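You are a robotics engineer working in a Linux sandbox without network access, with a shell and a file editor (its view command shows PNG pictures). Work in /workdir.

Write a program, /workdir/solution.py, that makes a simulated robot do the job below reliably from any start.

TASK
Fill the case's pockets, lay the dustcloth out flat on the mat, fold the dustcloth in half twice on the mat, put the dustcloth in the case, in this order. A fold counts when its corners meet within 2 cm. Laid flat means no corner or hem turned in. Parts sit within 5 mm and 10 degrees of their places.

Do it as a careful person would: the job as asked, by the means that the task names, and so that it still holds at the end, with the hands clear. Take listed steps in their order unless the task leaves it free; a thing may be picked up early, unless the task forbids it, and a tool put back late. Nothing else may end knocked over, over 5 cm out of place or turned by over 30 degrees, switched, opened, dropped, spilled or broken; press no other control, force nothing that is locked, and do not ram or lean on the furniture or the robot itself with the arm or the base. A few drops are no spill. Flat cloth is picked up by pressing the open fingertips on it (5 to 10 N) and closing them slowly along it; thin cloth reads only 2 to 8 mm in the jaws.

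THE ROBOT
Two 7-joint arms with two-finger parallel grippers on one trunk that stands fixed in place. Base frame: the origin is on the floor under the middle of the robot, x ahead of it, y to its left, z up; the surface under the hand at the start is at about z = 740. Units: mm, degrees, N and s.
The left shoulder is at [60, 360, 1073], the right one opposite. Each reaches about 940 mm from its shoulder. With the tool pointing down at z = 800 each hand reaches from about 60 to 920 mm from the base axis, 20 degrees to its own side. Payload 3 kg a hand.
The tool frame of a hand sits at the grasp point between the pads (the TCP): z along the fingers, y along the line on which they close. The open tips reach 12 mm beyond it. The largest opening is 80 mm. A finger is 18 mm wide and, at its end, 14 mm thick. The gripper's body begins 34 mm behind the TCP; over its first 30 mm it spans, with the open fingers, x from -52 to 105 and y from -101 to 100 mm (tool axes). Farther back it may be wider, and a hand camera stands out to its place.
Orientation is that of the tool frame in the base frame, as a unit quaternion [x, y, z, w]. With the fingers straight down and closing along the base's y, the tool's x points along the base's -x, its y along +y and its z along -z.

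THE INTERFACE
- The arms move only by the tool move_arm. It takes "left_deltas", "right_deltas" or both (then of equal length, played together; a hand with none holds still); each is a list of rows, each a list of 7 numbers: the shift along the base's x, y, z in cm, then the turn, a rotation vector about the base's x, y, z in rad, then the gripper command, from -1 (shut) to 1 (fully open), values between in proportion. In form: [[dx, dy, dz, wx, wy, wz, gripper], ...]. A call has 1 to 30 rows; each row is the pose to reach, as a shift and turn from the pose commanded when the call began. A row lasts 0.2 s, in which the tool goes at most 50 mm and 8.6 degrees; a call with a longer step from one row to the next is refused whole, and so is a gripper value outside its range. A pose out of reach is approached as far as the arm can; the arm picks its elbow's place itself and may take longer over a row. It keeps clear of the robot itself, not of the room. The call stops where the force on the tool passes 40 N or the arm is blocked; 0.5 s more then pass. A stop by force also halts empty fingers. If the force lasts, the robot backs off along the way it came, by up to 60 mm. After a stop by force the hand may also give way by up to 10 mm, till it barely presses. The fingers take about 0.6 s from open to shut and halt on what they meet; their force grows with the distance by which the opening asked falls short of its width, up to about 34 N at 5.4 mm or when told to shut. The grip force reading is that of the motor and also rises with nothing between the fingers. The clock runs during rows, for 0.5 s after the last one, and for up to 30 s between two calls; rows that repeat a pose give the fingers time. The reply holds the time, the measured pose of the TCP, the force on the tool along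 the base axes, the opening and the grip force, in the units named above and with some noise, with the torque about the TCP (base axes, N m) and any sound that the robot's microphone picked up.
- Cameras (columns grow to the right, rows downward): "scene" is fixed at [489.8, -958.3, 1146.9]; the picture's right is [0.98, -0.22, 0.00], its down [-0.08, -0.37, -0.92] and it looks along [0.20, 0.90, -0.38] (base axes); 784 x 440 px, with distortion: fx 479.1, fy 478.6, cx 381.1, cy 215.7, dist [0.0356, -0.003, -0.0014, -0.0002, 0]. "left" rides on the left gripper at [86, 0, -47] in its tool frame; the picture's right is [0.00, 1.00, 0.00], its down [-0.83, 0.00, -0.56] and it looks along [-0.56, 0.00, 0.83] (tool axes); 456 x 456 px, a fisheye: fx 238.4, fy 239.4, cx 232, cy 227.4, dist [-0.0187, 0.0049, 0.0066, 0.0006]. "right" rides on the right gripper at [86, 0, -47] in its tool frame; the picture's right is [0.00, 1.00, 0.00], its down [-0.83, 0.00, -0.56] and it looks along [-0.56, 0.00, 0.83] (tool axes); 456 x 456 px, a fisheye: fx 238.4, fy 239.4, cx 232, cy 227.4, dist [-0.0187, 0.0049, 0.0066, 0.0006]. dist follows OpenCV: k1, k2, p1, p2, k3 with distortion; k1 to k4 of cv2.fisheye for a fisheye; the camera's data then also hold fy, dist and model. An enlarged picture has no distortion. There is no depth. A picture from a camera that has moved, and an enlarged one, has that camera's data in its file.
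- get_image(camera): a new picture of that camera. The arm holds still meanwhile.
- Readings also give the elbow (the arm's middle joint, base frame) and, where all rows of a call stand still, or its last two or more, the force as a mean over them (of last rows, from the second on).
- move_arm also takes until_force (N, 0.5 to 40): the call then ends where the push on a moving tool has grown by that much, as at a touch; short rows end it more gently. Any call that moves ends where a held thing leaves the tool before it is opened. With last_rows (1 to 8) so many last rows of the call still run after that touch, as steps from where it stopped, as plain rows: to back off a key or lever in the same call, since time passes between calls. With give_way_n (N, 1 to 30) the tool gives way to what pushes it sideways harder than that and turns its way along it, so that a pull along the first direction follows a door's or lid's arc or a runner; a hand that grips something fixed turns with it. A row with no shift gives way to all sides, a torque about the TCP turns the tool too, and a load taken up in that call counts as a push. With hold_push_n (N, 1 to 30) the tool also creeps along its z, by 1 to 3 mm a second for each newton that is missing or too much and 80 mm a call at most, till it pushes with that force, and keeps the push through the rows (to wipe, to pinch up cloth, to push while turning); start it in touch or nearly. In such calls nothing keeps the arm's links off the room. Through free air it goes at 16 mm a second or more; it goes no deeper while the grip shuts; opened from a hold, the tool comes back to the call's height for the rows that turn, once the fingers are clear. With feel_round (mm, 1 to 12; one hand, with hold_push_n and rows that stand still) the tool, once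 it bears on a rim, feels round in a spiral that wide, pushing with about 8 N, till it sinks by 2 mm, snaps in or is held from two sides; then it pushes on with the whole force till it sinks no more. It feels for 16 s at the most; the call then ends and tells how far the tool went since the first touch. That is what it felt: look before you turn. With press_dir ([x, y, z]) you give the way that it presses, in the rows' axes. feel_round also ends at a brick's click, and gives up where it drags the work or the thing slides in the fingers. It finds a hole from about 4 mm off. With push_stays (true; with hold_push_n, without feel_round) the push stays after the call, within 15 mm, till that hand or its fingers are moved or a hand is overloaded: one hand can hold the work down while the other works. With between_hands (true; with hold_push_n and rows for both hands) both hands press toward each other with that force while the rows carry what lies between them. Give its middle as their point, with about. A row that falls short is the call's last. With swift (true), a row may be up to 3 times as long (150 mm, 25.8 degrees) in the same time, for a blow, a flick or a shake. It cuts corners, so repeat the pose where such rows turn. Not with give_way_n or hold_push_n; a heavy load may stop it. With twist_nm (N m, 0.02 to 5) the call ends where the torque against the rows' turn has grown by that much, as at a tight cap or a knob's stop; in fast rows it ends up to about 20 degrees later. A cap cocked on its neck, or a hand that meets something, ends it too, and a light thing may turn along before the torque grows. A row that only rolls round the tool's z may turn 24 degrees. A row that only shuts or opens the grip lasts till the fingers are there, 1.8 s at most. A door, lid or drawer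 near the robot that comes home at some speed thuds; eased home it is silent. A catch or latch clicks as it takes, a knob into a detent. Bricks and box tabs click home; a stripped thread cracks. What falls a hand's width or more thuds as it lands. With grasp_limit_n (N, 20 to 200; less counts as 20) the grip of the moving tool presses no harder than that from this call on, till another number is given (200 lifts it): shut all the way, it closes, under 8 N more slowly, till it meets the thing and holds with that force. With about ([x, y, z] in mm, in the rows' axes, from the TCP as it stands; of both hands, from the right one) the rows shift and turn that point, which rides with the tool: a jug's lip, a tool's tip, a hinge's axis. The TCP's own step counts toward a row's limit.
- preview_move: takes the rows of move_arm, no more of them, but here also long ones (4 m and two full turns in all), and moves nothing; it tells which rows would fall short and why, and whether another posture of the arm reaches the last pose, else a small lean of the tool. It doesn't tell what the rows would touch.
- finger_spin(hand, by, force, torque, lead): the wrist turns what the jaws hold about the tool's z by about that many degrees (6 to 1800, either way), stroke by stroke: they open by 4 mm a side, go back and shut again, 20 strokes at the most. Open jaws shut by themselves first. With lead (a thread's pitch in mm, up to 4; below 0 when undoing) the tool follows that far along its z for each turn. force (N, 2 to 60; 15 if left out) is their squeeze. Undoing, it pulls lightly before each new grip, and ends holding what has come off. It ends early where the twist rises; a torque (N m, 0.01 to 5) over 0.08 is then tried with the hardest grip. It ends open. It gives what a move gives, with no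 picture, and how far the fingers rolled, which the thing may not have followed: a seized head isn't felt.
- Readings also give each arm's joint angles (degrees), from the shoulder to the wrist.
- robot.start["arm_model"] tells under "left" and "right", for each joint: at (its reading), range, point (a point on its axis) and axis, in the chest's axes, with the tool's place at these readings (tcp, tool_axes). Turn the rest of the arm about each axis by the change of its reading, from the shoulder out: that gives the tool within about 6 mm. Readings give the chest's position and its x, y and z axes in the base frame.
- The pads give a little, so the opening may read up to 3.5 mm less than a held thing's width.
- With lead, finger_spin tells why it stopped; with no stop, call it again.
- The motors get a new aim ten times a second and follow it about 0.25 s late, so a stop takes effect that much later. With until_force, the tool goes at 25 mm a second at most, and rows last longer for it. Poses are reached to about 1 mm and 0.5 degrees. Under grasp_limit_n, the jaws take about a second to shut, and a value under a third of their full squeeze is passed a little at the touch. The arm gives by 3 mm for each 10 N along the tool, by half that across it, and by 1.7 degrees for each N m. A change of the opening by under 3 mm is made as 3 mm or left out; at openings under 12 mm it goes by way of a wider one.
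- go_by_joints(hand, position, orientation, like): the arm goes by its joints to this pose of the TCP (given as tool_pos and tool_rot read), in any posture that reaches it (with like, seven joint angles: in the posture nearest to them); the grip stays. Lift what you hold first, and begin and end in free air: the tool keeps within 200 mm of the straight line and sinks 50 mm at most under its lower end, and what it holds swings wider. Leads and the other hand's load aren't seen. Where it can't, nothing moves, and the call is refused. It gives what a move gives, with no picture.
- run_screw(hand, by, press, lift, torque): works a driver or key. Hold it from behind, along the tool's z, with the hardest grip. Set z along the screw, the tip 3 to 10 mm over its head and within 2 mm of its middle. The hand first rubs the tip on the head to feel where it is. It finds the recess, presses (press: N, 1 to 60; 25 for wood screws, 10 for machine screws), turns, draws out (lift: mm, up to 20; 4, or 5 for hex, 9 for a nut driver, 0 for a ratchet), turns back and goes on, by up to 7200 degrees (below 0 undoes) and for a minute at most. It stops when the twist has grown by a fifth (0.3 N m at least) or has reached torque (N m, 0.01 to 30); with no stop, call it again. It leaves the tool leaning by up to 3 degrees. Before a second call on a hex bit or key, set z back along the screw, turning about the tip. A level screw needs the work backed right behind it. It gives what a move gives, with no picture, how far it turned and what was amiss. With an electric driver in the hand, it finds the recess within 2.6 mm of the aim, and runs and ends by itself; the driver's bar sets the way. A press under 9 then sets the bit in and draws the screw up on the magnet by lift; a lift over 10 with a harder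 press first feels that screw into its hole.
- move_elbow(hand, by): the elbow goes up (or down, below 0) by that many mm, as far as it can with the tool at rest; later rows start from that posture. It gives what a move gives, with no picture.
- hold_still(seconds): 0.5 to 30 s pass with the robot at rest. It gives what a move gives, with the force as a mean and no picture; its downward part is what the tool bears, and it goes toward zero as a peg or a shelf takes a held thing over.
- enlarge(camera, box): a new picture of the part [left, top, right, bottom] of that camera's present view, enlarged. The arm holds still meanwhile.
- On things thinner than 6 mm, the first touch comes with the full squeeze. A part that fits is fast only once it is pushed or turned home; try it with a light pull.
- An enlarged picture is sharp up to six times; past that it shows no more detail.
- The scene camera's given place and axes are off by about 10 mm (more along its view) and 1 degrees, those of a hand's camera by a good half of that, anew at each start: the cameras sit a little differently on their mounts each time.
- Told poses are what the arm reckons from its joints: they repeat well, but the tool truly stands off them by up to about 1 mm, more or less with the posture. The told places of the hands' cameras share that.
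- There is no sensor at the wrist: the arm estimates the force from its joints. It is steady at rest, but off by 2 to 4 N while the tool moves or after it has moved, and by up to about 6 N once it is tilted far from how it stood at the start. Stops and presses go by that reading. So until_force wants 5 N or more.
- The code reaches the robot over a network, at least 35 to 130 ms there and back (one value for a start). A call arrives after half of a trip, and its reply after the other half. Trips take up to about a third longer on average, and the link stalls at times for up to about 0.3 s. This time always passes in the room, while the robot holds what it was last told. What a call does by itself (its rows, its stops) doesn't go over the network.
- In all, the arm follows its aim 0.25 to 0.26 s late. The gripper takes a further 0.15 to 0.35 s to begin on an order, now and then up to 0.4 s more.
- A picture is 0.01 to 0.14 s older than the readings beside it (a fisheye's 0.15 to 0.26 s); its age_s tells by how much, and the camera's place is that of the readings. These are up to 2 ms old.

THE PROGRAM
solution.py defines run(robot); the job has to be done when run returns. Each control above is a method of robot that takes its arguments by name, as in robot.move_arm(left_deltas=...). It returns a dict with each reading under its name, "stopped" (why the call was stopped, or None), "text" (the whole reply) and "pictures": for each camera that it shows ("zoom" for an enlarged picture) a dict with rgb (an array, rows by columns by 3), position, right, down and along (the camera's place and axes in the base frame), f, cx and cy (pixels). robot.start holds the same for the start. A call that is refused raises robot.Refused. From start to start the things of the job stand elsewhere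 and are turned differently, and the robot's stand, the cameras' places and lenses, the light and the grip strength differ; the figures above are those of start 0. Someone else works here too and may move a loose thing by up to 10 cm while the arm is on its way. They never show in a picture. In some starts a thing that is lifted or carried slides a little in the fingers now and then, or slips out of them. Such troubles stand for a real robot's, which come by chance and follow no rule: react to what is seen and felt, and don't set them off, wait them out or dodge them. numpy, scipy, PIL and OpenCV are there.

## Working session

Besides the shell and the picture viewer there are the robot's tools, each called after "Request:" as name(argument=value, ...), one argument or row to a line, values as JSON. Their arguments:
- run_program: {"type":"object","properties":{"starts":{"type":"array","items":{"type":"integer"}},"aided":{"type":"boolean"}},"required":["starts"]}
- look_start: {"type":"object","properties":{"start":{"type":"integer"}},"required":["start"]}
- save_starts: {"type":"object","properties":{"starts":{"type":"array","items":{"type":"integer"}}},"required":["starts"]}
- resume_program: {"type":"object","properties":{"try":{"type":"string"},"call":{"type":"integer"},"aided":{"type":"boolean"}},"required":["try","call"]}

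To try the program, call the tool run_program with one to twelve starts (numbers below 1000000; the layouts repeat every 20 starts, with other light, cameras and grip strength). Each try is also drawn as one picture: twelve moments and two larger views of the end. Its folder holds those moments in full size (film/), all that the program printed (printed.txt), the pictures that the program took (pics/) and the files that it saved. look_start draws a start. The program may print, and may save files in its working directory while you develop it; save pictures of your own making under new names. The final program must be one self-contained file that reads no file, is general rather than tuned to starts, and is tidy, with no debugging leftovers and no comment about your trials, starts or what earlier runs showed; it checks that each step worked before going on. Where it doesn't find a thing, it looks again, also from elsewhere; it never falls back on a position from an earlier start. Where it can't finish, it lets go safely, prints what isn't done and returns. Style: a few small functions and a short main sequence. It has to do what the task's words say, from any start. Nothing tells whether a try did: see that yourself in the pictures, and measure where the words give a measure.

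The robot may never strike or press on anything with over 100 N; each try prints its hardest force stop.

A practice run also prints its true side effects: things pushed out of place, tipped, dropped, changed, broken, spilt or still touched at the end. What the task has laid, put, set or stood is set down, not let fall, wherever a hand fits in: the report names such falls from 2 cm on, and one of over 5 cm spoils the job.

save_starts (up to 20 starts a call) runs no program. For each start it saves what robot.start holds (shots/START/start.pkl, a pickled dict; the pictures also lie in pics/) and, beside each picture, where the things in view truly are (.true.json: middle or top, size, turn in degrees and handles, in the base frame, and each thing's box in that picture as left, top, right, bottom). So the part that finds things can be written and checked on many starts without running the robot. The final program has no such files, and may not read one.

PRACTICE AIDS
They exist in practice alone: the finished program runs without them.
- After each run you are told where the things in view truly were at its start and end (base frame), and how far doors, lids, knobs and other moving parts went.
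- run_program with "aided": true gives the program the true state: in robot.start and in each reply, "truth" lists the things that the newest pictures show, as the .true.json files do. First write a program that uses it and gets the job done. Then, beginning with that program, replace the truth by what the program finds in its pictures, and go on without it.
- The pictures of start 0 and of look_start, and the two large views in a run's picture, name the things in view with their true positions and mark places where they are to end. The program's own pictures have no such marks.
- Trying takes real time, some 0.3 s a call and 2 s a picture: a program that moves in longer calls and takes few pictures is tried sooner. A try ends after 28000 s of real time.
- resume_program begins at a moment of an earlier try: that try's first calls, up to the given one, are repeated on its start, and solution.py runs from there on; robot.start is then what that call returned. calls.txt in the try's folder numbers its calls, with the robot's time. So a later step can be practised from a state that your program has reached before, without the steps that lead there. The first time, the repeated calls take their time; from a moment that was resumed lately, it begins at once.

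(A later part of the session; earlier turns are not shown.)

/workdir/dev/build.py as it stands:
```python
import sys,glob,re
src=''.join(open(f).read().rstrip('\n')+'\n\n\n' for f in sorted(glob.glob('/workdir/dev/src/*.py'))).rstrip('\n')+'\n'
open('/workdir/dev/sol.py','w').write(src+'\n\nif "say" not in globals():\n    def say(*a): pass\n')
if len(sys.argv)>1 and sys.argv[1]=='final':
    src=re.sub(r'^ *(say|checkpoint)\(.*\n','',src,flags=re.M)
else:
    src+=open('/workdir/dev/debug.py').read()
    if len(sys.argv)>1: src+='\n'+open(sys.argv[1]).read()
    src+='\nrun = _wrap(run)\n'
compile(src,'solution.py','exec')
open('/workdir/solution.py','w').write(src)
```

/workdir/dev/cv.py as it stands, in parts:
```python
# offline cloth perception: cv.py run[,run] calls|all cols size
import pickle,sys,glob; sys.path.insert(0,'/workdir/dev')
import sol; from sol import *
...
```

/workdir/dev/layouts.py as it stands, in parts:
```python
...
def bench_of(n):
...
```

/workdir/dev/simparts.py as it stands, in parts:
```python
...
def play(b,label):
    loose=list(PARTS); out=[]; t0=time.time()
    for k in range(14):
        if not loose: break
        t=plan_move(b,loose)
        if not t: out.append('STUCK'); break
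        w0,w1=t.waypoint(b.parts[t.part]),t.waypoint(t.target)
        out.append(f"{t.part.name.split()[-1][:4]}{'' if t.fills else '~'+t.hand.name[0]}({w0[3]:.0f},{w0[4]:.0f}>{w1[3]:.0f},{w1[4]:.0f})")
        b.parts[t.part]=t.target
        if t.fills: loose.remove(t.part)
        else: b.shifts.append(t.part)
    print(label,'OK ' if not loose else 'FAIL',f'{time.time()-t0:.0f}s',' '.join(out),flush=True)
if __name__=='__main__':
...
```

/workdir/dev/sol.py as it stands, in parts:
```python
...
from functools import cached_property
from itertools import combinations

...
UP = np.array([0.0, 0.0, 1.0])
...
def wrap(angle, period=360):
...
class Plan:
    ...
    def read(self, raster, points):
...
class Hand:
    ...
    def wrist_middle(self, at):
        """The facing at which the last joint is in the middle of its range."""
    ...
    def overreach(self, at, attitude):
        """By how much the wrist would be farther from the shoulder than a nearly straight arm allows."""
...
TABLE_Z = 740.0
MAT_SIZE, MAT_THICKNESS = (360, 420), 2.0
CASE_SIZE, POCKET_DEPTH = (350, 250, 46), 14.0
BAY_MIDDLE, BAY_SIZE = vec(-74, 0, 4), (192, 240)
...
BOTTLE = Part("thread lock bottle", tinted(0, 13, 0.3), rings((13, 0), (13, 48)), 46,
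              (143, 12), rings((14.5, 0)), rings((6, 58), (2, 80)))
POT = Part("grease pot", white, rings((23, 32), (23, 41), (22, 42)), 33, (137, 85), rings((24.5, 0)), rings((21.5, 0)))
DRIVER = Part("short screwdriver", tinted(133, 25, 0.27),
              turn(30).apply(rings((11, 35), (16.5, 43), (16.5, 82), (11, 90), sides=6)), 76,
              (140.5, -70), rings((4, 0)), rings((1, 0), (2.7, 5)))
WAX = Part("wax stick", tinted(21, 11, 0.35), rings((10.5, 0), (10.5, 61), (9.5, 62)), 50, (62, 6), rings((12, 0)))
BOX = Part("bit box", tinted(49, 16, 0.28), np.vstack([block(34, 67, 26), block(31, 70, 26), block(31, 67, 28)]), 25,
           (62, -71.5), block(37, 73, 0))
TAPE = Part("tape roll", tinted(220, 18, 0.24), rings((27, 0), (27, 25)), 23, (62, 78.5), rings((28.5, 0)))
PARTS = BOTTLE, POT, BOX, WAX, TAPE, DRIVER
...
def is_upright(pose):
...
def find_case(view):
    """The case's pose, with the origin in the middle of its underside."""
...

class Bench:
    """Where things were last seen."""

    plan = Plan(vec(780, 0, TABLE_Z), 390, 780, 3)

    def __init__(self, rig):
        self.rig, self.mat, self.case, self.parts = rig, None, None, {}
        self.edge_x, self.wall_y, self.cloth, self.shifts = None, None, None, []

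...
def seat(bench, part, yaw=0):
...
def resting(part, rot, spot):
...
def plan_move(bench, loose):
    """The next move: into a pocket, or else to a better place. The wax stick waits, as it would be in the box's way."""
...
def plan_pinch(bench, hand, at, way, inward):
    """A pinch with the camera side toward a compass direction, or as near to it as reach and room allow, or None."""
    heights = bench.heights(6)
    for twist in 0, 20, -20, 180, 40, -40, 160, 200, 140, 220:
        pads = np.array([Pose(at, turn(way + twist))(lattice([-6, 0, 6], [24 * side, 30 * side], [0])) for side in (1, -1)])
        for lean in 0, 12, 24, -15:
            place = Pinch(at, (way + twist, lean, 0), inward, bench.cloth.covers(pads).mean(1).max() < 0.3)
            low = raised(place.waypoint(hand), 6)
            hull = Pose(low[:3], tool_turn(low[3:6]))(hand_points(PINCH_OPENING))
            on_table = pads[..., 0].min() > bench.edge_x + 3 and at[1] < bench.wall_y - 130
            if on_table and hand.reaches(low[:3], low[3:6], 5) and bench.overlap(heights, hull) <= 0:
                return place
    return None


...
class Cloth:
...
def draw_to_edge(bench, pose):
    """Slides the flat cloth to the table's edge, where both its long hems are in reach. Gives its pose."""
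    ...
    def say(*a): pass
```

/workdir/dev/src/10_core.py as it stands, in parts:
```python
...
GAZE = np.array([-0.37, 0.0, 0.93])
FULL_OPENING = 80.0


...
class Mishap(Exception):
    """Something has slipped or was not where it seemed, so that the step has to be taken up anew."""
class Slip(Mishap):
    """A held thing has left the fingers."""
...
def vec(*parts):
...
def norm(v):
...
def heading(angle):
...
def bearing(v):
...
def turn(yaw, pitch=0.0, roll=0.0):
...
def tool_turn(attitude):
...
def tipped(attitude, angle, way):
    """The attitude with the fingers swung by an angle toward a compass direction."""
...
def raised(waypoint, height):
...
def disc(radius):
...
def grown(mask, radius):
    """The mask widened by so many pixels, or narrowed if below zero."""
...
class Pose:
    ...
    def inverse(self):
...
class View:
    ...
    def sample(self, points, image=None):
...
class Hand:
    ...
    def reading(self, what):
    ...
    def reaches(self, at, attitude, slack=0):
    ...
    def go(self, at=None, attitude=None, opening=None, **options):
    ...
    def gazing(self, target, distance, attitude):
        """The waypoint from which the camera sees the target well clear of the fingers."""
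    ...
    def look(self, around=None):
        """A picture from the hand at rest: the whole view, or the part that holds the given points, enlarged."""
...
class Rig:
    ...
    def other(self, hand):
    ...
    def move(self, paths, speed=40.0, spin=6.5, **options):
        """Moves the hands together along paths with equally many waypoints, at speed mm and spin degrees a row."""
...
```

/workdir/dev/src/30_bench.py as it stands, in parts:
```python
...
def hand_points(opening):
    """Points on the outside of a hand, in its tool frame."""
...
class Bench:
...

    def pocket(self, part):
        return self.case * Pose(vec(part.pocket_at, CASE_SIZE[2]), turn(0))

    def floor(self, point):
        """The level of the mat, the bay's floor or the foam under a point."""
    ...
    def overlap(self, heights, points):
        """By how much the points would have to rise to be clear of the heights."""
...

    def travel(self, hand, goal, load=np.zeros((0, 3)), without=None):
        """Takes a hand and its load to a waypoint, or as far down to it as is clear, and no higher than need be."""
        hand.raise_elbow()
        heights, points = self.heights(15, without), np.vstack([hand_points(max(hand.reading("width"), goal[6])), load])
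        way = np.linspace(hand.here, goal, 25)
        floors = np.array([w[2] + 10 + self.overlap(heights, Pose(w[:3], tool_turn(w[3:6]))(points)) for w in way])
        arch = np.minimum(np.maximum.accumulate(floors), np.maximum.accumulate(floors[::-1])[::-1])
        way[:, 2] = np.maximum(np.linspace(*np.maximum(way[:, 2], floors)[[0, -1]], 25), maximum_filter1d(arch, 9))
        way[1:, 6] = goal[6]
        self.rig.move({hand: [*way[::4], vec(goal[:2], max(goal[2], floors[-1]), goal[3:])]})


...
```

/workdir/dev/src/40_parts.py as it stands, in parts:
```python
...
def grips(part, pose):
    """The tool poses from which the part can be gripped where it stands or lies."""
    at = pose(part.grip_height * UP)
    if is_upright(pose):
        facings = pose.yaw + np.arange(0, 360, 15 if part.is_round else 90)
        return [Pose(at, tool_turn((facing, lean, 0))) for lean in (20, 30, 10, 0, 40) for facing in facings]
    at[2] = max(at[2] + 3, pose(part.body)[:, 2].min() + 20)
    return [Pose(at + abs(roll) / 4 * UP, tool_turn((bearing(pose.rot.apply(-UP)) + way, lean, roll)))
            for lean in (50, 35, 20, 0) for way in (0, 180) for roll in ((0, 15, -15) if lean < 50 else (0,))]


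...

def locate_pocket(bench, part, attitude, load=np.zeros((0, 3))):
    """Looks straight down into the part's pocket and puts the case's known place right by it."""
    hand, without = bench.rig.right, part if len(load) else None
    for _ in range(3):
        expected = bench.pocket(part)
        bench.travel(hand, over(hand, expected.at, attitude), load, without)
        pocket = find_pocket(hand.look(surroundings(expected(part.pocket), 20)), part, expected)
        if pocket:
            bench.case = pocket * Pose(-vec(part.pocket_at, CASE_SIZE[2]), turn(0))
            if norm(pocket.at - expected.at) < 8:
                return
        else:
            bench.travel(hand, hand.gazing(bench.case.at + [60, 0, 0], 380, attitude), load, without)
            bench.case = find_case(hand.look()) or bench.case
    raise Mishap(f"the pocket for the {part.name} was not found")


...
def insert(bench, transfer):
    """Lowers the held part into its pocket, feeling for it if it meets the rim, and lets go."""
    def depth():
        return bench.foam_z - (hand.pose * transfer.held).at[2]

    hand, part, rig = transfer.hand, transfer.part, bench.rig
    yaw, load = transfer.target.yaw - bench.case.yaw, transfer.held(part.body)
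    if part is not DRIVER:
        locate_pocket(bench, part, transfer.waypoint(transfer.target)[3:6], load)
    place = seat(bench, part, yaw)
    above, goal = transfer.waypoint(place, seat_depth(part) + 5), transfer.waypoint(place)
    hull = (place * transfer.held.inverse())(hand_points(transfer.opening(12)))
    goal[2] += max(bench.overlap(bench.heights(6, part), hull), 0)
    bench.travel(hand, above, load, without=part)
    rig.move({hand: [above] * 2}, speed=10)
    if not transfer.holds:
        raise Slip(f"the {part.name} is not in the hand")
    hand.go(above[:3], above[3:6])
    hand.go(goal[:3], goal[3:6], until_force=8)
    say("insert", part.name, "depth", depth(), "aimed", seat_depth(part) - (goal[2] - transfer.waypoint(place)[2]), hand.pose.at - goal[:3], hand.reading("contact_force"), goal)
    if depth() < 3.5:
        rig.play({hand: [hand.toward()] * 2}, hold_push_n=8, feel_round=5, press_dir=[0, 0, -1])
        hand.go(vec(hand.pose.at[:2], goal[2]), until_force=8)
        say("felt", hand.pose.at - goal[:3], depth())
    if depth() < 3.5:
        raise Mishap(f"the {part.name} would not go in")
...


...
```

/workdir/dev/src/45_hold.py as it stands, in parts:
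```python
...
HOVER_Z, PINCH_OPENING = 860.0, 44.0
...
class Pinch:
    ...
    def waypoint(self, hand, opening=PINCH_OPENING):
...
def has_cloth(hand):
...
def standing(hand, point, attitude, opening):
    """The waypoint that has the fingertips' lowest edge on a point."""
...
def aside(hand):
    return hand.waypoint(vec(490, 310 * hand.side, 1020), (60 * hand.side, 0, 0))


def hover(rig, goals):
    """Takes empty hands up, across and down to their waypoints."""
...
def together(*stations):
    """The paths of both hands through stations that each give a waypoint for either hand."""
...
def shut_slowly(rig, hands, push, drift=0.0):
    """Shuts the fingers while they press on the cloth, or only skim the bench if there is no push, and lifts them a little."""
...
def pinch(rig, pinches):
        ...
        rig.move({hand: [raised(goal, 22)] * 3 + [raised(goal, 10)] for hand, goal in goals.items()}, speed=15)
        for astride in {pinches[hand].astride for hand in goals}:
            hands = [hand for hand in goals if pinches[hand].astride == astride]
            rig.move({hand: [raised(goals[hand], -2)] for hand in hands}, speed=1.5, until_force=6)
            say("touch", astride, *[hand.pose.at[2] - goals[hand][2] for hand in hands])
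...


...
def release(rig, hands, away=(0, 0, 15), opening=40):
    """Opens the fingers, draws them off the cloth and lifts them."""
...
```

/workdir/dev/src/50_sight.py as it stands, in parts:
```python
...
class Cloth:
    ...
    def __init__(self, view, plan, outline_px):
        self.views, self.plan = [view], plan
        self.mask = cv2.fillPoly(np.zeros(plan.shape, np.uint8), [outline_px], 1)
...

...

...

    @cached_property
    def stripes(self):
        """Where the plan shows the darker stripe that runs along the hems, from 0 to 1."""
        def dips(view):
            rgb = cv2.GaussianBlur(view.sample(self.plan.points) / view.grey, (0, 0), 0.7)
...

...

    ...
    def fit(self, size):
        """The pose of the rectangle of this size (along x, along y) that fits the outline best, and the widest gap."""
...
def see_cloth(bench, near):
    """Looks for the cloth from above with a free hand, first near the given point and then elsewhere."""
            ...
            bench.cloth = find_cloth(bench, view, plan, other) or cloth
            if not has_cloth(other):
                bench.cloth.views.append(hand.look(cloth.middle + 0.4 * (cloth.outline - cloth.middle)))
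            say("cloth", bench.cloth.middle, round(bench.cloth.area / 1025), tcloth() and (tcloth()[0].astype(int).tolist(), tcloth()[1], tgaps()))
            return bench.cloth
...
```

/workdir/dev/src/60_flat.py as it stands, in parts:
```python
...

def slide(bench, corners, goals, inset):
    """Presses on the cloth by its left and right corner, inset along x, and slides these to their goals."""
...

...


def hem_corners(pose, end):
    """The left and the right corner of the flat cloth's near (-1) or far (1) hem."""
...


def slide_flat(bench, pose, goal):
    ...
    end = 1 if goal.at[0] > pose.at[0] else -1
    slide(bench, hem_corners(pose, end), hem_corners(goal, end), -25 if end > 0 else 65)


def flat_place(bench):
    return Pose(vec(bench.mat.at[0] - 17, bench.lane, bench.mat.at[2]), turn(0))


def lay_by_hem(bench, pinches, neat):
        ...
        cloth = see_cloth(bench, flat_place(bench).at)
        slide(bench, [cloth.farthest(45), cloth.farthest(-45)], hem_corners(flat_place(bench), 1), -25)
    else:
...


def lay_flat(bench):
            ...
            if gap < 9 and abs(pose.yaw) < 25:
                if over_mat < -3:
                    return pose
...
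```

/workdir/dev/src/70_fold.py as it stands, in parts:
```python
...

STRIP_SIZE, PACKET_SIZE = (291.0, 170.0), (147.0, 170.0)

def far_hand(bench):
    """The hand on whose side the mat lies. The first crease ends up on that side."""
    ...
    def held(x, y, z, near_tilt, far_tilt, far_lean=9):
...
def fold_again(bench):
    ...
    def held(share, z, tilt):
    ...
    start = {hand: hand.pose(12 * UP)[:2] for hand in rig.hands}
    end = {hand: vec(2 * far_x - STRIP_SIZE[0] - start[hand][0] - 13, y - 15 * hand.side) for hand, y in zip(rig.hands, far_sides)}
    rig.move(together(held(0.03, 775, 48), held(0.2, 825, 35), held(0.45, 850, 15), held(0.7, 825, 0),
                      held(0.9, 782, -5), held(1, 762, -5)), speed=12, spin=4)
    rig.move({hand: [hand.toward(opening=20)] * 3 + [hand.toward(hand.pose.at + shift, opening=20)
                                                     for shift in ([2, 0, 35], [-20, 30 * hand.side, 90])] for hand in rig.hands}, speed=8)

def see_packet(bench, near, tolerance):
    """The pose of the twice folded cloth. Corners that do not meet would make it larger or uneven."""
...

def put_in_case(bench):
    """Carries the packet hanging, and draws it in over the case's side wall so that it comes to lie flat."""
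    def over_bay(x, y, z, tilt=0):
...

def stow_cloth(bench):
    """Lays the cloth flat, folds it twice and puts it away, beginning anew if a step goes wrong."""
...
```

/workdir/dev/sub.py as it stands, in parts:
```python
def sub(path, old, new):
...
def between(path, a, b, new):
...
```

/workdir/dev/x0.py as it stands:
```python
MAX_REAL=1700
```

```bash
cd /workdir && cat dev/sub.py && cat > /tmp/e1.py <<'E'
import sys; sys.path.insert(0,'/workdir/dev')
from sub import sub, between
# --- case moves
sub('30_bench.py','''    def pocket(self, part):''','''    def place_case(self, case):
        """Notes the case's new pose; the parts that stand in it have gone along."""
        for part, pose in self.parts.items():
            if self.floor(pose.at) > self.mat.at[2]:
                self.parts[part] = case * self.case.inverse() * pose
        self.case = case

    def pocket(self, part):''')
sub('40_parts.py','bench.case = pocket * Pose(-vec(part.pocket_at, CASE_SIZE[2]), turn(0))','bench.place_case(pocket * Pose(-vec(part.pocket_at, CASE_SIZE[2]), turn(0)))')
sub('40_parts.py','''            bench.travel(hand, hand.gazing(bench.case.at + [60, 0, 0], 380, attitude), load, without)
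            bench.case = find_case(hand.look()) or bench.case
''','''            locate_case(bench, attitude, load, without)
''')
sub('40_parts.py','''def locate_pocket(bench''','''def locate_case(bench, attitude=(-10, 12, 0), load=NO_LOAD, without=None):
    hand = bench.rig.right
    bench.travel(hand, hand.gazing(bench.case.at + [60, 0, 0], 380, attitude), load, without)
    bench.place_case(find_case(hand.look()) or bench.case)


def locate_pocket(bench''')
sub('40_parts.py','load=np.zeros((0, 3))','load=NO_LOAD')
sub('30_bench.py','load=np.zeros((0, 3))','load=NO_LOAD')
sub('10_core.py','FULL_OPENING = 80.0','FULL_OPENING = 80.0\nNO_LOAD = np.zeros((0, 3))')
sub('40_parts.py','''    bench.travel(hand, above, load, without=part)
    rig.move({hand: [above] * 2}, speed=10)
    if not transfer.holds:
        raise Slip(f"the {part.name} is not in the hand")
''','''    bench.travel(hand, raised(above, 18), load, without=part)
    if not hand.go(above[:3], above[3:6], until_force=10):
        raise Mishap(f"the {part.name} met something over its pocket")
    if not transfer.holds:
        raise Slip(f"the {part.name} is not in the hand")
''')
sub('40_parts.py','''for lean in (50, 35, 20, 0) for way in (0, 180) for roll in ((0, 15, -15) if lean < 50 else (0,))]''',
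 '''for lean in (50, 35, 20, 0, -20) for way in (0, 180) for roll in ((0, 15, -15, 28, -28) if lean < 50 else (0,))]''')
# --- holding
sub('45_hold.py','vec(490, 310 * hand.side, 1020)','vec(565, 350 * hand.side, 1030)')
sub('45_hold.py','''        for astride in {pinches[hand].astride for hand in goals}:
            hands = [hand for hand in goals if pinches[hand].astride == astride]
''','''        skims = {hand: pinches[hand].astride and opening == PINCH_OPENING for hand in goals}
        for astride in set(skims.values()):
            hands = [hand for hand in goals if skims[hand] == astride]
''')
# --- sight
sub('50_sight.py','self.views, self.plan = [view], plan','self.view, self.plan = view, plan')
between('50_sight.py','        def dips(view):','    @cached_property\n    def tips','''        rgb = cv2.GaussianBlur(self.view.sample(self.plan.points) / self.view.grey, (0, 0), 0.7)
        pale = np.where(grown(rgb[..., 0] > 0, -3), rgb[..., 2] / np.maximum(rgb[..., 0], 1e-3), 0)
        return np.clip((cv2.morphologyEx(pale, cv2.MORPH_BLACKHAT, disc(4)) - 0.04) / 0.05, 0, 1) * self.mask

''')
sub('50_sight.py','''            if not has_cloth(other):
                bench.cloth.views.append(hand.look(cloth.middle + 0.4 * (cloth.outline - cloth.middle)))
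''','')
# --- slide
between('60_flat.py','def slide(bench','def hem_corners','''def slide(bench, corners, goals, end):
    """Presses on the left and right corner of the near (-1) or far (1) hem and draws these to their goals."""
    def track(hand, corner, goal):
        spots = np.linspace(corner, goal, 12) + [18 if end < 0 else -12, -20 * hand.side, 0]
        on_mat = (vec(MAT_SIZE) / 2 - np.abs(bench.mat.inverse()(spots)[:, :2])).min(1)
        spots[:, 2] = np.interp(on_mat, [0, 12], [TABLE_Z, bench.mat.at[2]]) - 1.5
        for facing, lean in (0, 22), (40, 22), (40, 30), (60, 22), (80, 10):
            path = [standing(hand, spot, (facing * hand.side, lean, 0), 0) for spot in spots]
            if all(hand.reaches(w[:3], w[3:6], 10) and bench.overlap(heights, Pose(w[:3], tool_turn(w[3:6]))(hand_points(0))) < 4
                   for w in path):
                return path
        raise Mishap("the cloth's corners are out of reach")

    rig, heights = bench.rig, bench.heights(10)
    tracks = {hand: track(hand, corner, goal) for hand, corner, goal in zip(rig.hands, corners, goals)}
    say("slide", np.array(corners)[:, :2].ravel(), np.array(goals)[:, :2].ravel(), *[t[0][3:5] for t in tracks.values()])
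    hover(rig, {hand: raised(path[0], 14) for hand, path in tracks.items()})
    rig.move({hand: path[:1] * 2 for hand, path in tracks.items()}, speed=2)
    say("press", rig.left.reading("contact_force"), rig.right.reading("contact_force"))
    rig.move({hand: path + path[-1:] for hand, path in tracks.items()}, speed=8)
    say("slid", rig.left.reading("contact_force"), rig.right.reading("contact_force"))
    rig.move({hand: [raised(path[-1], 30)] for hand, path in tracks.items()}, speed=10)


''')
sub('60_flat.py','slide(bench, hem_corners(pose, end), hem_corners(goal, end), -25 if end > 0 else 65)','slide(bench, hem_corners(pose, end), hem_corners(goal, end), end)')
sub('60_flat.py','hem_corners(flat_place(bench), 1), -25)','hem_corners(flat_place(bench), 1), 1)')
sub('60_flat.py','bench.mat.at[0] - 17, bench.lane','bench.mat.at[0] - 15, bench.lane')
sub('60_flat.py','if over_mat < -3:','if over_mat < 0:')
# --- fold
sub('70_fold.py','''    end = {hand: vec(2 * far_x - STRIP_SIZE[0] - start[hand][0] - 13, y - 15 * hand.side) for hand, y in zip(rig.hands, far_sides)}
    rig.move(together(held(0.03, 775, 48), held(0.2, 825, 35), held(0.45, 850, 15), held(0.7, 825, 0),
                      held(0.9, 782, -5), held(1, 762, -5)), speed=12, spin=4)
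''','''    hems = rig.hands.index(rig.other(far_hand(bench)))
    across = far_sides[hems] - near_sides[hems] - 2 * far_hand(bench).side
    end = {hand: vec(2 * far_x - STRIP_SIZE[0] - x - 18, y + across) for hand, (x, y) in start.items()}
    rig.move(together(held(0.03, 775, 48)), speed=12, spin=4)
    rig.move(together(held(0.2, 825, 35), held(0.45, 850, 15)), speed=12, spin=4)
    rig.move(together(held(0.7, 825, 0), held(0.9, 782, -5), held(1, 762, -5)), speed=12, spin=4)
''')
between('70_fold.py','def see_packet','def stow_cloth','''def see_packet(bench, near):
    """The pose of the twice folded cloth, and by how much its corners miss, as told from how much too large it is."""
    cloth = see_cloth(bench, near)
    pose, gap = cloth.fit(PACKET_SIZE)
    excess = np.maximum(np.ptp(pose.inverse()(cloth.outline), axis=0)[:2] - PACKET_SIZE, 0)
    say("packet", gap, pose.at, pose.yaw, excess, norm(excess * [2, 1.3]))
    return pose, max(norm(excess * [2, 1.3]), 1.5 * gap)


def bite_crease(bench, pose):
    """Grips all four layers of the packet across its last crease: one finger pins them while the other turns the crease up."""
    rig, hand = bench.rig, bench.rig.right
    spot = pose([5 - PACKET_SIZE[0] / 2, -BITE_OFFSET * far_hand(bench).side, 0])
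    goal = standing(hand, vec(spot[:2], bench.mat.at[2] + 0.6), (pose.yaw - 90, 0, 0), 50)
    hover(rig, {hand: raised(goal, 14)})
    rig.move({hand: [goal]}, speed=1.5)
    shut_slowly(rig, [hand], 22, heading(pose.yaw))
    if not has_cloth(hand):
        raise Slip("the folded cloth would not be gripped")


def tow_into_bay(bench, yaw):
    """Tows the packet like a trailer, round a bend and in over the case's side wall. Lifted clear, it would sag into pleats."""
    def towing(point, way, tilt):
        way += bench.case.yaw
        return hand.waypoint(bench.case(point), tipped((way - 90, 0, 0), tilt, way))

    rig, hand, length = bench.rig, bench.rig.right, 100
    bay = BAY_MIDDLE + [0.7 * BITE_OFFSET * far_hand(bench).side, 0, 0]
    start, end = bench.case.inverse()(hand.pose.at + length * heading(yaw)), bay + [0, 140 + length, 0]
    bend, turning = vec(end[0], start[1], 0), []
    for share in np.linspace(0.1, 1, 10):
        before, after = start + share * (bend - start), bend + share * (end - bend)
        way = bearing(before - after)
        ahead = before + share * (after - before) - length * heading(way)
        turning.append(towing(vec(ahead[:2], np.interp(ahead[1] - bay[1], [140, 240, 330], [95, 68, 55])), way, 25))
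    rig.move({hand: turning}, speed=10, spin=4)
    rig.move({hand: [towing(bay + [0, y, z], 90, tilt) for y, z, tilt in ((90, 88, 25), (30, 70, 20), (-30, 50, 12), (-75, 34, 0))]},
             speed=10, spin=3)
    release(rig, [hand], (0, -15, 10), 24)


def put_in_case(bench, tolerance):
    locate_case(bench)
    pose, miss = see_packet(bench, vec(730, 0, 0))
    if miss > tolerance:
        raise Mishap("the cloth is not folded neatly")
    bite_crease(bench, pose)
    tow_into_bay(bench, pose.yaw)
    _, miss = see_packet(bench, bench.case(BAY_MIDDLE))
    beyond = np.abs(bench.case.inverse()(bench.cloth.outline) - BAY_MIDDLE)[:, :2] - vec(BAY_SIZE) / 2
    say("in bay", beyond.max(0))
    if beyond.max() > 10 or miss > tolerance:
        raise Mishap("the cloth does not lie neatly in the case")


''')
sub('70_fold.py','put_in_case(bench)\n            return','put_in_case(bench, 30)\n            return')
sub('70_fold.py','STRIP_SIZE, PACKET_SIZE = (291.0, 170.0), (147.0, 170.0)','STRIP_SIZE, PACKET_SIZE = (291.0, 176.0), (147.0, 176.0)\nBITE_OFFSET = 10')
E
python3 /tmp/e1.py && python3 dev/build.py dev/x0.py && grep -n "views" dev/cv.py dev/src/5* dev/src/6* dev/src/7*; cat dev/layouts.py | head -40
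```

```text
def sub(path, old, new):
    path='/workdir/dev/src/'+path
    s=open(path).read(); assert s.count(old)==1,(path,old,s.count(old)); open(path,'w').write(s.replace(old,new))
def between(path, a, b, new):
    path='/workdir/dev/src/'+path
    s=open(path).read(); i=s.index(a); j=s.index(b,i+1) if b else len(s); open(path,'w').write(s[:i]+new+s[j:])
dev/cv.py:25:    plan=Plan(vec(cloth.middle[:2],743),half*0.8,half,1.0); im=np.ascontiguousarray(cloth.views[0].sample(plan.points))
import sys,json,glob,pickle; sys.path.insert(0,'/workdir/dev')
import numpy as np, sol
from sol import *
np.set_printoptions(suppress=True,linewidth=200,precision=1)
class FakeRobot:
    def __init__(s,start): s.start=start
def things(n):
    T={}
    for f in glob.glob(f'/workdir/shots/{n}/pics/*.true.json'):
        d=json.load(open(f))
        for t in (d if isinstance(d,list) else d['things']): T[t['name']]=t
    return T
def bench_of(n):
    T=things(n); b=Bench(Rig(FakeRobot(pickle.load(open(f'/workdir/shots/{n}/start.pkl','rb')))))
    b.mat=Pose(vec(T['mat']['top']),turn(0)); b.case=Pose(vec(T['case']['top'][0]+74,T['case']['top'][1],740),turn(0)); b.edge_x,b.wall_y=530,b.mat.at[1]+574
    for p in PARTS:
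        t=T[p.name]; c=vec(t['centre'])
        if p is DRIVER:
            rot=turn(t['yaw']-90,90); b.parts[p]=Pose(c-rot.apply([0,0,45]),rot); b.parts[p].at[2]+=742-b.parts[p](p.body)[:,2].min()
        else: b.parts[p]=Pose(vec(c[:2],742),turn(t['yaw']+90))
    return b
if __name__=='__main__':
    for n in range(20):
        b=bench_of(n); print(n,b.rig.right.shoulder,bearing(b.parts[DRIVER].rot.apply(-UP)).round(),b.parts[BOX].yaw.round(), things(n)['case']['yaw'], things(n)['mat']['yaw'])
```

```bash
cd /workdir && sed -i 's/cloth.views\[0\]/cloth.view/' dev/cv.py && cat > /tmp/t2.py <<'E'
import sys; sys.path.insert(0,'/workdir/dev')
from layouts import *
sol.say=print
class Stop(Exception): pass
def hv(*a): raise Stop
sol.hover=hv
for n,dy in ((7,0),(11,0),(7,20)):
    b=bench_of(n); b.case.at[1]+=dy
    for p in PARTS: b.parts[p]=seat(b,p,0)
    fp=flat_place(b)
    for f in (lambda: slide(b,[vec(735,b.lane+185,743),vec(715,b.lane-195,743)],hem_corners(fp,1),1), lambda: slide(b,[vec(735,b.lane+175,743),vec(735,b.lane-175,743)],hem_corners(fp,1),1),
              lambda: draw_to_edge(b,fp)):
        try: f()
        except Stop: pass
        except Mishap as m: print('mishap',m)
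E
python3 /tmp/t2.py
```

```text
slide [ 735.  155.  715. -225.] [ 876.5  145.   876.5 -205. ] [ 0. 22.] [-40.  22.]
slide [ 735.  145.  735. -205.] [ 876.5  145.   876.5 -205. ] [ 0. 22.] [-40.  22.]
mishap the cloth's corners are out of reach
mishap the cloth's corners are out of reach
mishap the cloth's corners are out of reach
mishap the cloth's corners are out of reach
mishap the cloth's corners are out of reach
slide [ 735.  145.  735. -205.] [ 876.5  145.   876.5 -205. ] [ 0. 22.] [-40.  22.]
mishap the cloth's corners are out of reach
```

```bash
cd /workdir && cat > /tmp/t3.py <<'E'
import sys; sys.path.insert(0,'/workdir/dev')
from layouts import *
for n in (7,11):
    b=bench_of(n)
    for p in PARTS: b.parts[p]=seat(b,p,0)
    H=b.heights(10); R,L=b.rig.right,b.rig.left
    for hand,x,y,z in ((R,864,b.lane-155,740.5),(R,720,b.lane-155,740.5),(L,864,b.lane+155,740.5),(R,600,b.lane-155,740.5),(R,570,b.lane-175,739),(R,541,b.lane-185,738.5),(L,541,b.lane+125,738.5)):
        out=[]
        for f,l in (0,22),(40,22),(40,30),(60,22),(80,10):
            w=standing(hand,vec(x,y,z),(f*hand.side,l,0),0); P=Pose(w[:3],tool_turn(w[3:6]))(hand_points(0))
            o=b.plan.read(H,P)-P[:,2]
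            out.append((round(hand.overreach(w[:3],w[3:6])),round(wrap(w[3]-hand.wrist_middle(w[:3]))),round(o.max(),1)))
        print(n,hand.name,x,y,out)
E
python3 /tmp/t3.py
```

```text
7 right 864 -185.0 [(-13, 123, np.float64(9.2)), (8, 83, np.float64(2.5)), (-2, 83, np.float64(2.5)), (28, 63, np.float64(2.5)), (45, 43, np.float64(2.5))]
7 right 720 -185.0 [(-147, 120, np.float64(9.2)), (-126, 80, np.float64(2.5)), (-134, 80, np.float64(2.5)), (-106, 60, np.float64(2.5)), (-91, 41, np.float64(2.5))]
7 left 864 125.0 [(3, -119, np.float64(2.5)), (26, -79, np.float64(2.5)), (17, -79, np.float64(2.5)), (47, -59, np.float64(2.5)), (62, -39, np.float64(2.5))]
7 right 600 -185.0 [(-256, 117, np.float64(9.2)), (-234, 77, np.float64(2.5)), (-240, 77, np.float64(2.5)), (-214, 57, np.float64(2.5)), (-203, 38, np.float64(2.5))]
7 right 570 -205.0 [(-288, 118, np.float64(4.0)), (-267, 78, np.float64(4.0)), (-273, 78, np.float64(4.0)), (-248, 58, np.float64(4.0)), (-236, 39, np.float64(4.0))]
7 right 541 -215.0 [(-316, 118, np.float64(4.5)), (-296, 79, np.float64(4.5)), (-301, 78, np.float64(4.5)), (-277, 59, np.float64(4.5)), (-266, 39, np.float64(4.5))]
7 left 541 95.0 [(-269, -106, np.float64(4.5)), (-241, -67, np.float64(4.5)), (-243, -66, np.float64(4.5)), (-219, -47, np.float64(4.5)), (-216, -27, np.float64(4.5))]
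11 right 864 -85.0 [(16, 116, np.float64(9.2)), (41, 76, np.float64(2.5)), (32, 76, np.float64(2.5)), (62, 56, np.float64(2.5)), (75, 37, np.float64(2.5))]
11 right 720 -85.0 [(-114, 112, np.float64(9.2)), (-87, 73, np.float64(2.5)), (-93, 73, np.float64(2.5)), (-66, 53, np.float64(2.5)), (-56, 33, np.float64(2.5))]
11 left 864 225.0 [(-20, -126, np.float64(2.5)), (-1, -86, np.float64(2.5)), (-12, -86, np.float64(2.5)), (18, -66, np.float64(2.5)), (37, -46, np.float64(2.5))]
11 right 600 -85.0 [(-217, 108, np.float64(9.2)), (-188, 68, np.float64(2.5)), (-192, 68, np.float64(2.5)), (-167, 48, np.float64(2.5)), (-161, 29, np.float64(2.5))]
11 right 570 -105.0 [(-250, 109, np.float64(4.0)), (-223, 69, np.float64(4.0)), (-226, 69, np.float64(4.0)), (-201, 49, np.float64(4.0)), (-196, 29, np.float64(4.0))]
11 right 541 -115.0 [(-278, 108, np.float64(4.5)), (-251, 68, np.float64(4.5)), (-254, 68, np.float64(4.5)), (-230, 48, np.float64(4.5)), (-225, 29, np.float64(4.5))]
11 left 541 195.0 [(-309, -116, np.float64(4.5)), (-288, -76, np.float64(4.5)), (-293, -76, np.float64(4.5)), (-269, -57, np.float64(4.5)), (-259, -37, np.float64(4.5))]
```

```bash
cd /workdir && cat > /tmp/e2.py <<'E'
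import sys; sys.path.insert(0,'/workdir/dev')
from sub import sub, between
sub('60_flat.py','for facing, lean in (0, 22), (40, 22), (40, 30), (60, 22), (80, 10):','for facing, lean in (0, 22), (20, 22), (20, 34), (40, 22), (40, 34), (60, 22), (80, 10):')
sub('60_flat.py','hand.reaches(w[:3], w[3:6], 10) and bench.overlap(heights, Pose(w[:3], tool_turn(w[3:6]))(hand_points(0))) < 4','hand.reaches(w[:3], w[3:6], 14) and bench.overlap(heights, Pose(w[:3], tool_turn(w[3:6]))(hand_points(0))) < 5')
E
python3 /tmp/e2.py && python3 dev/build.py dev/x0.py && python3 /tmp/t2.py
```

```text
slide [ 735.  155.  715. -225.] [ 876.5  145.   876.5 -205. ] [ 0. 22.] [-40.  22.]
slide [ 735.  145.  735. -205.] [ 876.5  145.   876.5 -205. ] [ 0. 22.] [-20.  22.]
slide [ 583.5  145.   583.5 -205. ] [ 523.  115.  523. -235.] [ 0. 22.] [-20.  22.]
mishap the cloth's corners are out of reach
slide [ 735.  245.  735. -105.] [ 876.5  245.   876.5 -105. ] [ 0. 22.] [-20.  34.]
slide [ 583.5  245.   583.5 -105. ] [ 523.  235.  523. -115.] [ 0. 22.] [-20.  22.]
mishap the cloth's corners are out of reach
slide [ 735.  145.  735. -205.] [ 876.5  145.   876.5 -205. ] [ 0. 22.] [-40.  22.]
slide [ 583.5  145.   583.5 -205. ] [ 523.  115.  523. -235.] [ 0. 22.] [-20.  22.]
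```

```bash
cd /workdir && cat > /tmp/e2.py <<'E'
import sys; sys.path.insert(0,'/workdir/dev')
from sub import sub, between
between('60_flat.py','    def track(hand, corner, goal):','    rig, heights = bench.rig, bench.heights(10)','''    def track(hand, corner, goal):
        for inset, (facing, lean) in product((20, 32, 48), ((0, 22), (20, 22), (20, 34), (40, 22), (40, 34), (70, 15))):
            spots = np.linspace(corner, goal, 12) + [18 if end < 0 else -12, -inset * hand.side, 0]
            on_mat = (vec(MAT_SIZE) / 2 - np.abs(bench.mat.inverse()(spots)[:, :2])).min(1)
            spots[:, 2] = np.interp(on_mat, [0, 12], [TABLE_Z, bench.mat.at[2]]) - 1.5
            path = [standing(hand, spot, (facing * hand.side, lean, 0), 0) for spot in spots]
            if all(hand.reaches(w[:3], w[3:6], 14) and bench.overlap(heights, hull_at(w)) < 5 for w in path):
                return path
        raise Mishap("the cloth's corners are out of reach")

''')
sub('10_core.py','from itertools import combinations','from itertools import combinations, product')
sub('30_bench.py','''class Bench:''','''def hull_at(waypoint):
    return Pose(waypoint[:3], tool_turn(waypoint[3:6]))(hand_points(waypoint[6]))


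class Bench:''')
sub('45_hold.py','''            hull = Pose(low[:3], tool_turn(low[3:6]))(hand_points(PINCH_OPENING))
''','')
sub('45_hold.py','bench.overlap(heights, hull) <= 0','bench.overlap(heights, hull_at(low)) <= 0')
E
python3 /tmp/e2.py && python3 dev/build.py dev/x0.py && python3 /tmp/t2.py; cat > dev/mc_drop.py <<'E'
import sys,time; sys.path.insert(0,'/workdir/dev')
from simparts import *
for seed in range(int(sys.argv[1]),int(sys.argv[2])):
    r=np.random.default_rng(seed); b=bench_of(11 if seed%5==0 else 0)
    p=(BOTTLE,POT,WAX,DRIVER,BOX,TAPE)[seed%6]
    del b.parts[p]
    for q in PARTS:
        if q is not p and PARTS.index(q)<PARTS.index(p): b.parts[q]=seat(b,q,0)
    loose=[q for q in PARTS if PARTS.index(q)>=PARTS.index(p)]
    H=b.heights(1)
    for _ in range(300):
        c=vec(r.uniform(640,900),b.mat.at[1]+r.uniform(-420,0),0); c[2]=b.floor(c)
        rot=turn(r.uniform(0,360),90) if p not in (BOX,TAPE) and (p is DRIVER or r.random()<0.8) else turn(r.uniform(0,360))
        pose=resting(p,rot,c)
        if b.overlap(H,pose(p.body))<2.6: break
    b.parts[p]=pose
    out=[]; t0=time.time()
    for k in range(12):
        if not loose: break
        t=plan_move(b,loose)
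        if not t: out.append('STUCK'); break
        out.append(f"{t.part.name.split()[-1][:4]}{'' if t.fills else '~'+t.hand.name[0]}")
        b.parts[t.part]=t.target
        if t.fills: loose.remove(t.part)
        else: b.shifts.append(t.part)
    print(seed,'OK  ' if not loose else 'FAIL',p.name,(c-[0,b.mat.at[1]+50,0]).round(),'up' if is_upright(pose) else bearing(pose.rot.apply(-UP)).round(),f'{time.time()-t0:.0f}s',' '.join(out),flush=True)
E
cp dev/sol.py /tmp/sol_mc.py; (timeout 1500 nice python3 dev/mc_drop.py 0 72 > /tmp/mc.txt 2>&1 &); sleep 20; cat /tmp/mc.txt
```

```text
slide [ 735.  155.  715. -225.] [ 876.5  145.   876.5 -205. ] [ 0. 22.] [-40.  22.]
slide [ 735.  145.  735. -205.] [ 876.5  145.   876.5 -205. ] [ 0. 22.] [-20.  22.]
slide [ 583.5  145.   583.5 -205. ] [ 523.  115.  523. -235.] [ 0. 22.] [-20.  22.]
mishap the cloth's corners are out of reach
slide [ 735.  245.  735. -105.] [ 876.5  245.   876.5 -105. ] [ 0. 22.] [-20.  34.]
slide [ 583.5  245.   583.5 -105. ] [ 523.  235.  523. -115.] [ 0. 22.] [-20.  22.]
slide [ 735.  155.  715. -225.] [ 876.5  145.   876.5 -205. ] [ 0. 22.] [-40.  34.]
slide [ 735.  145.  735. -205.] [ 876.5  145.   876.5 -205. ] [ 0. 22.] [-40.  22.]
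slide [ 583.5  145.   583.5 -205. ] [ 523.  115.  523. -235.] [ 0. 22.] [-20.  22.]
0 OK   thread lock bottle [ 806. -357.  786.] -174.0 10s pot box bott~r bott roll stic~l stic scre~r scre
```

```bash
cd /workdir && python3 - <<'E'
import sys; sys.path.insert(0,'/workdir/dev')
from sub import sub
sub('60_flat.py','((0, 22), (20, 22), (20, 34), (40, 22), (40, 34), (70, 15))','((0, 22), (20, 22), (0, 34), (20, 34), (40, 22), (40, 34), (70, 15))')
E
echo "MAX_REAL=1400" > dev/x0.py; python3 dev/build.py dev/x0.py; python3 -m pyflakes solution.py 2>/dev/null | head
```

```text
(no output)
```

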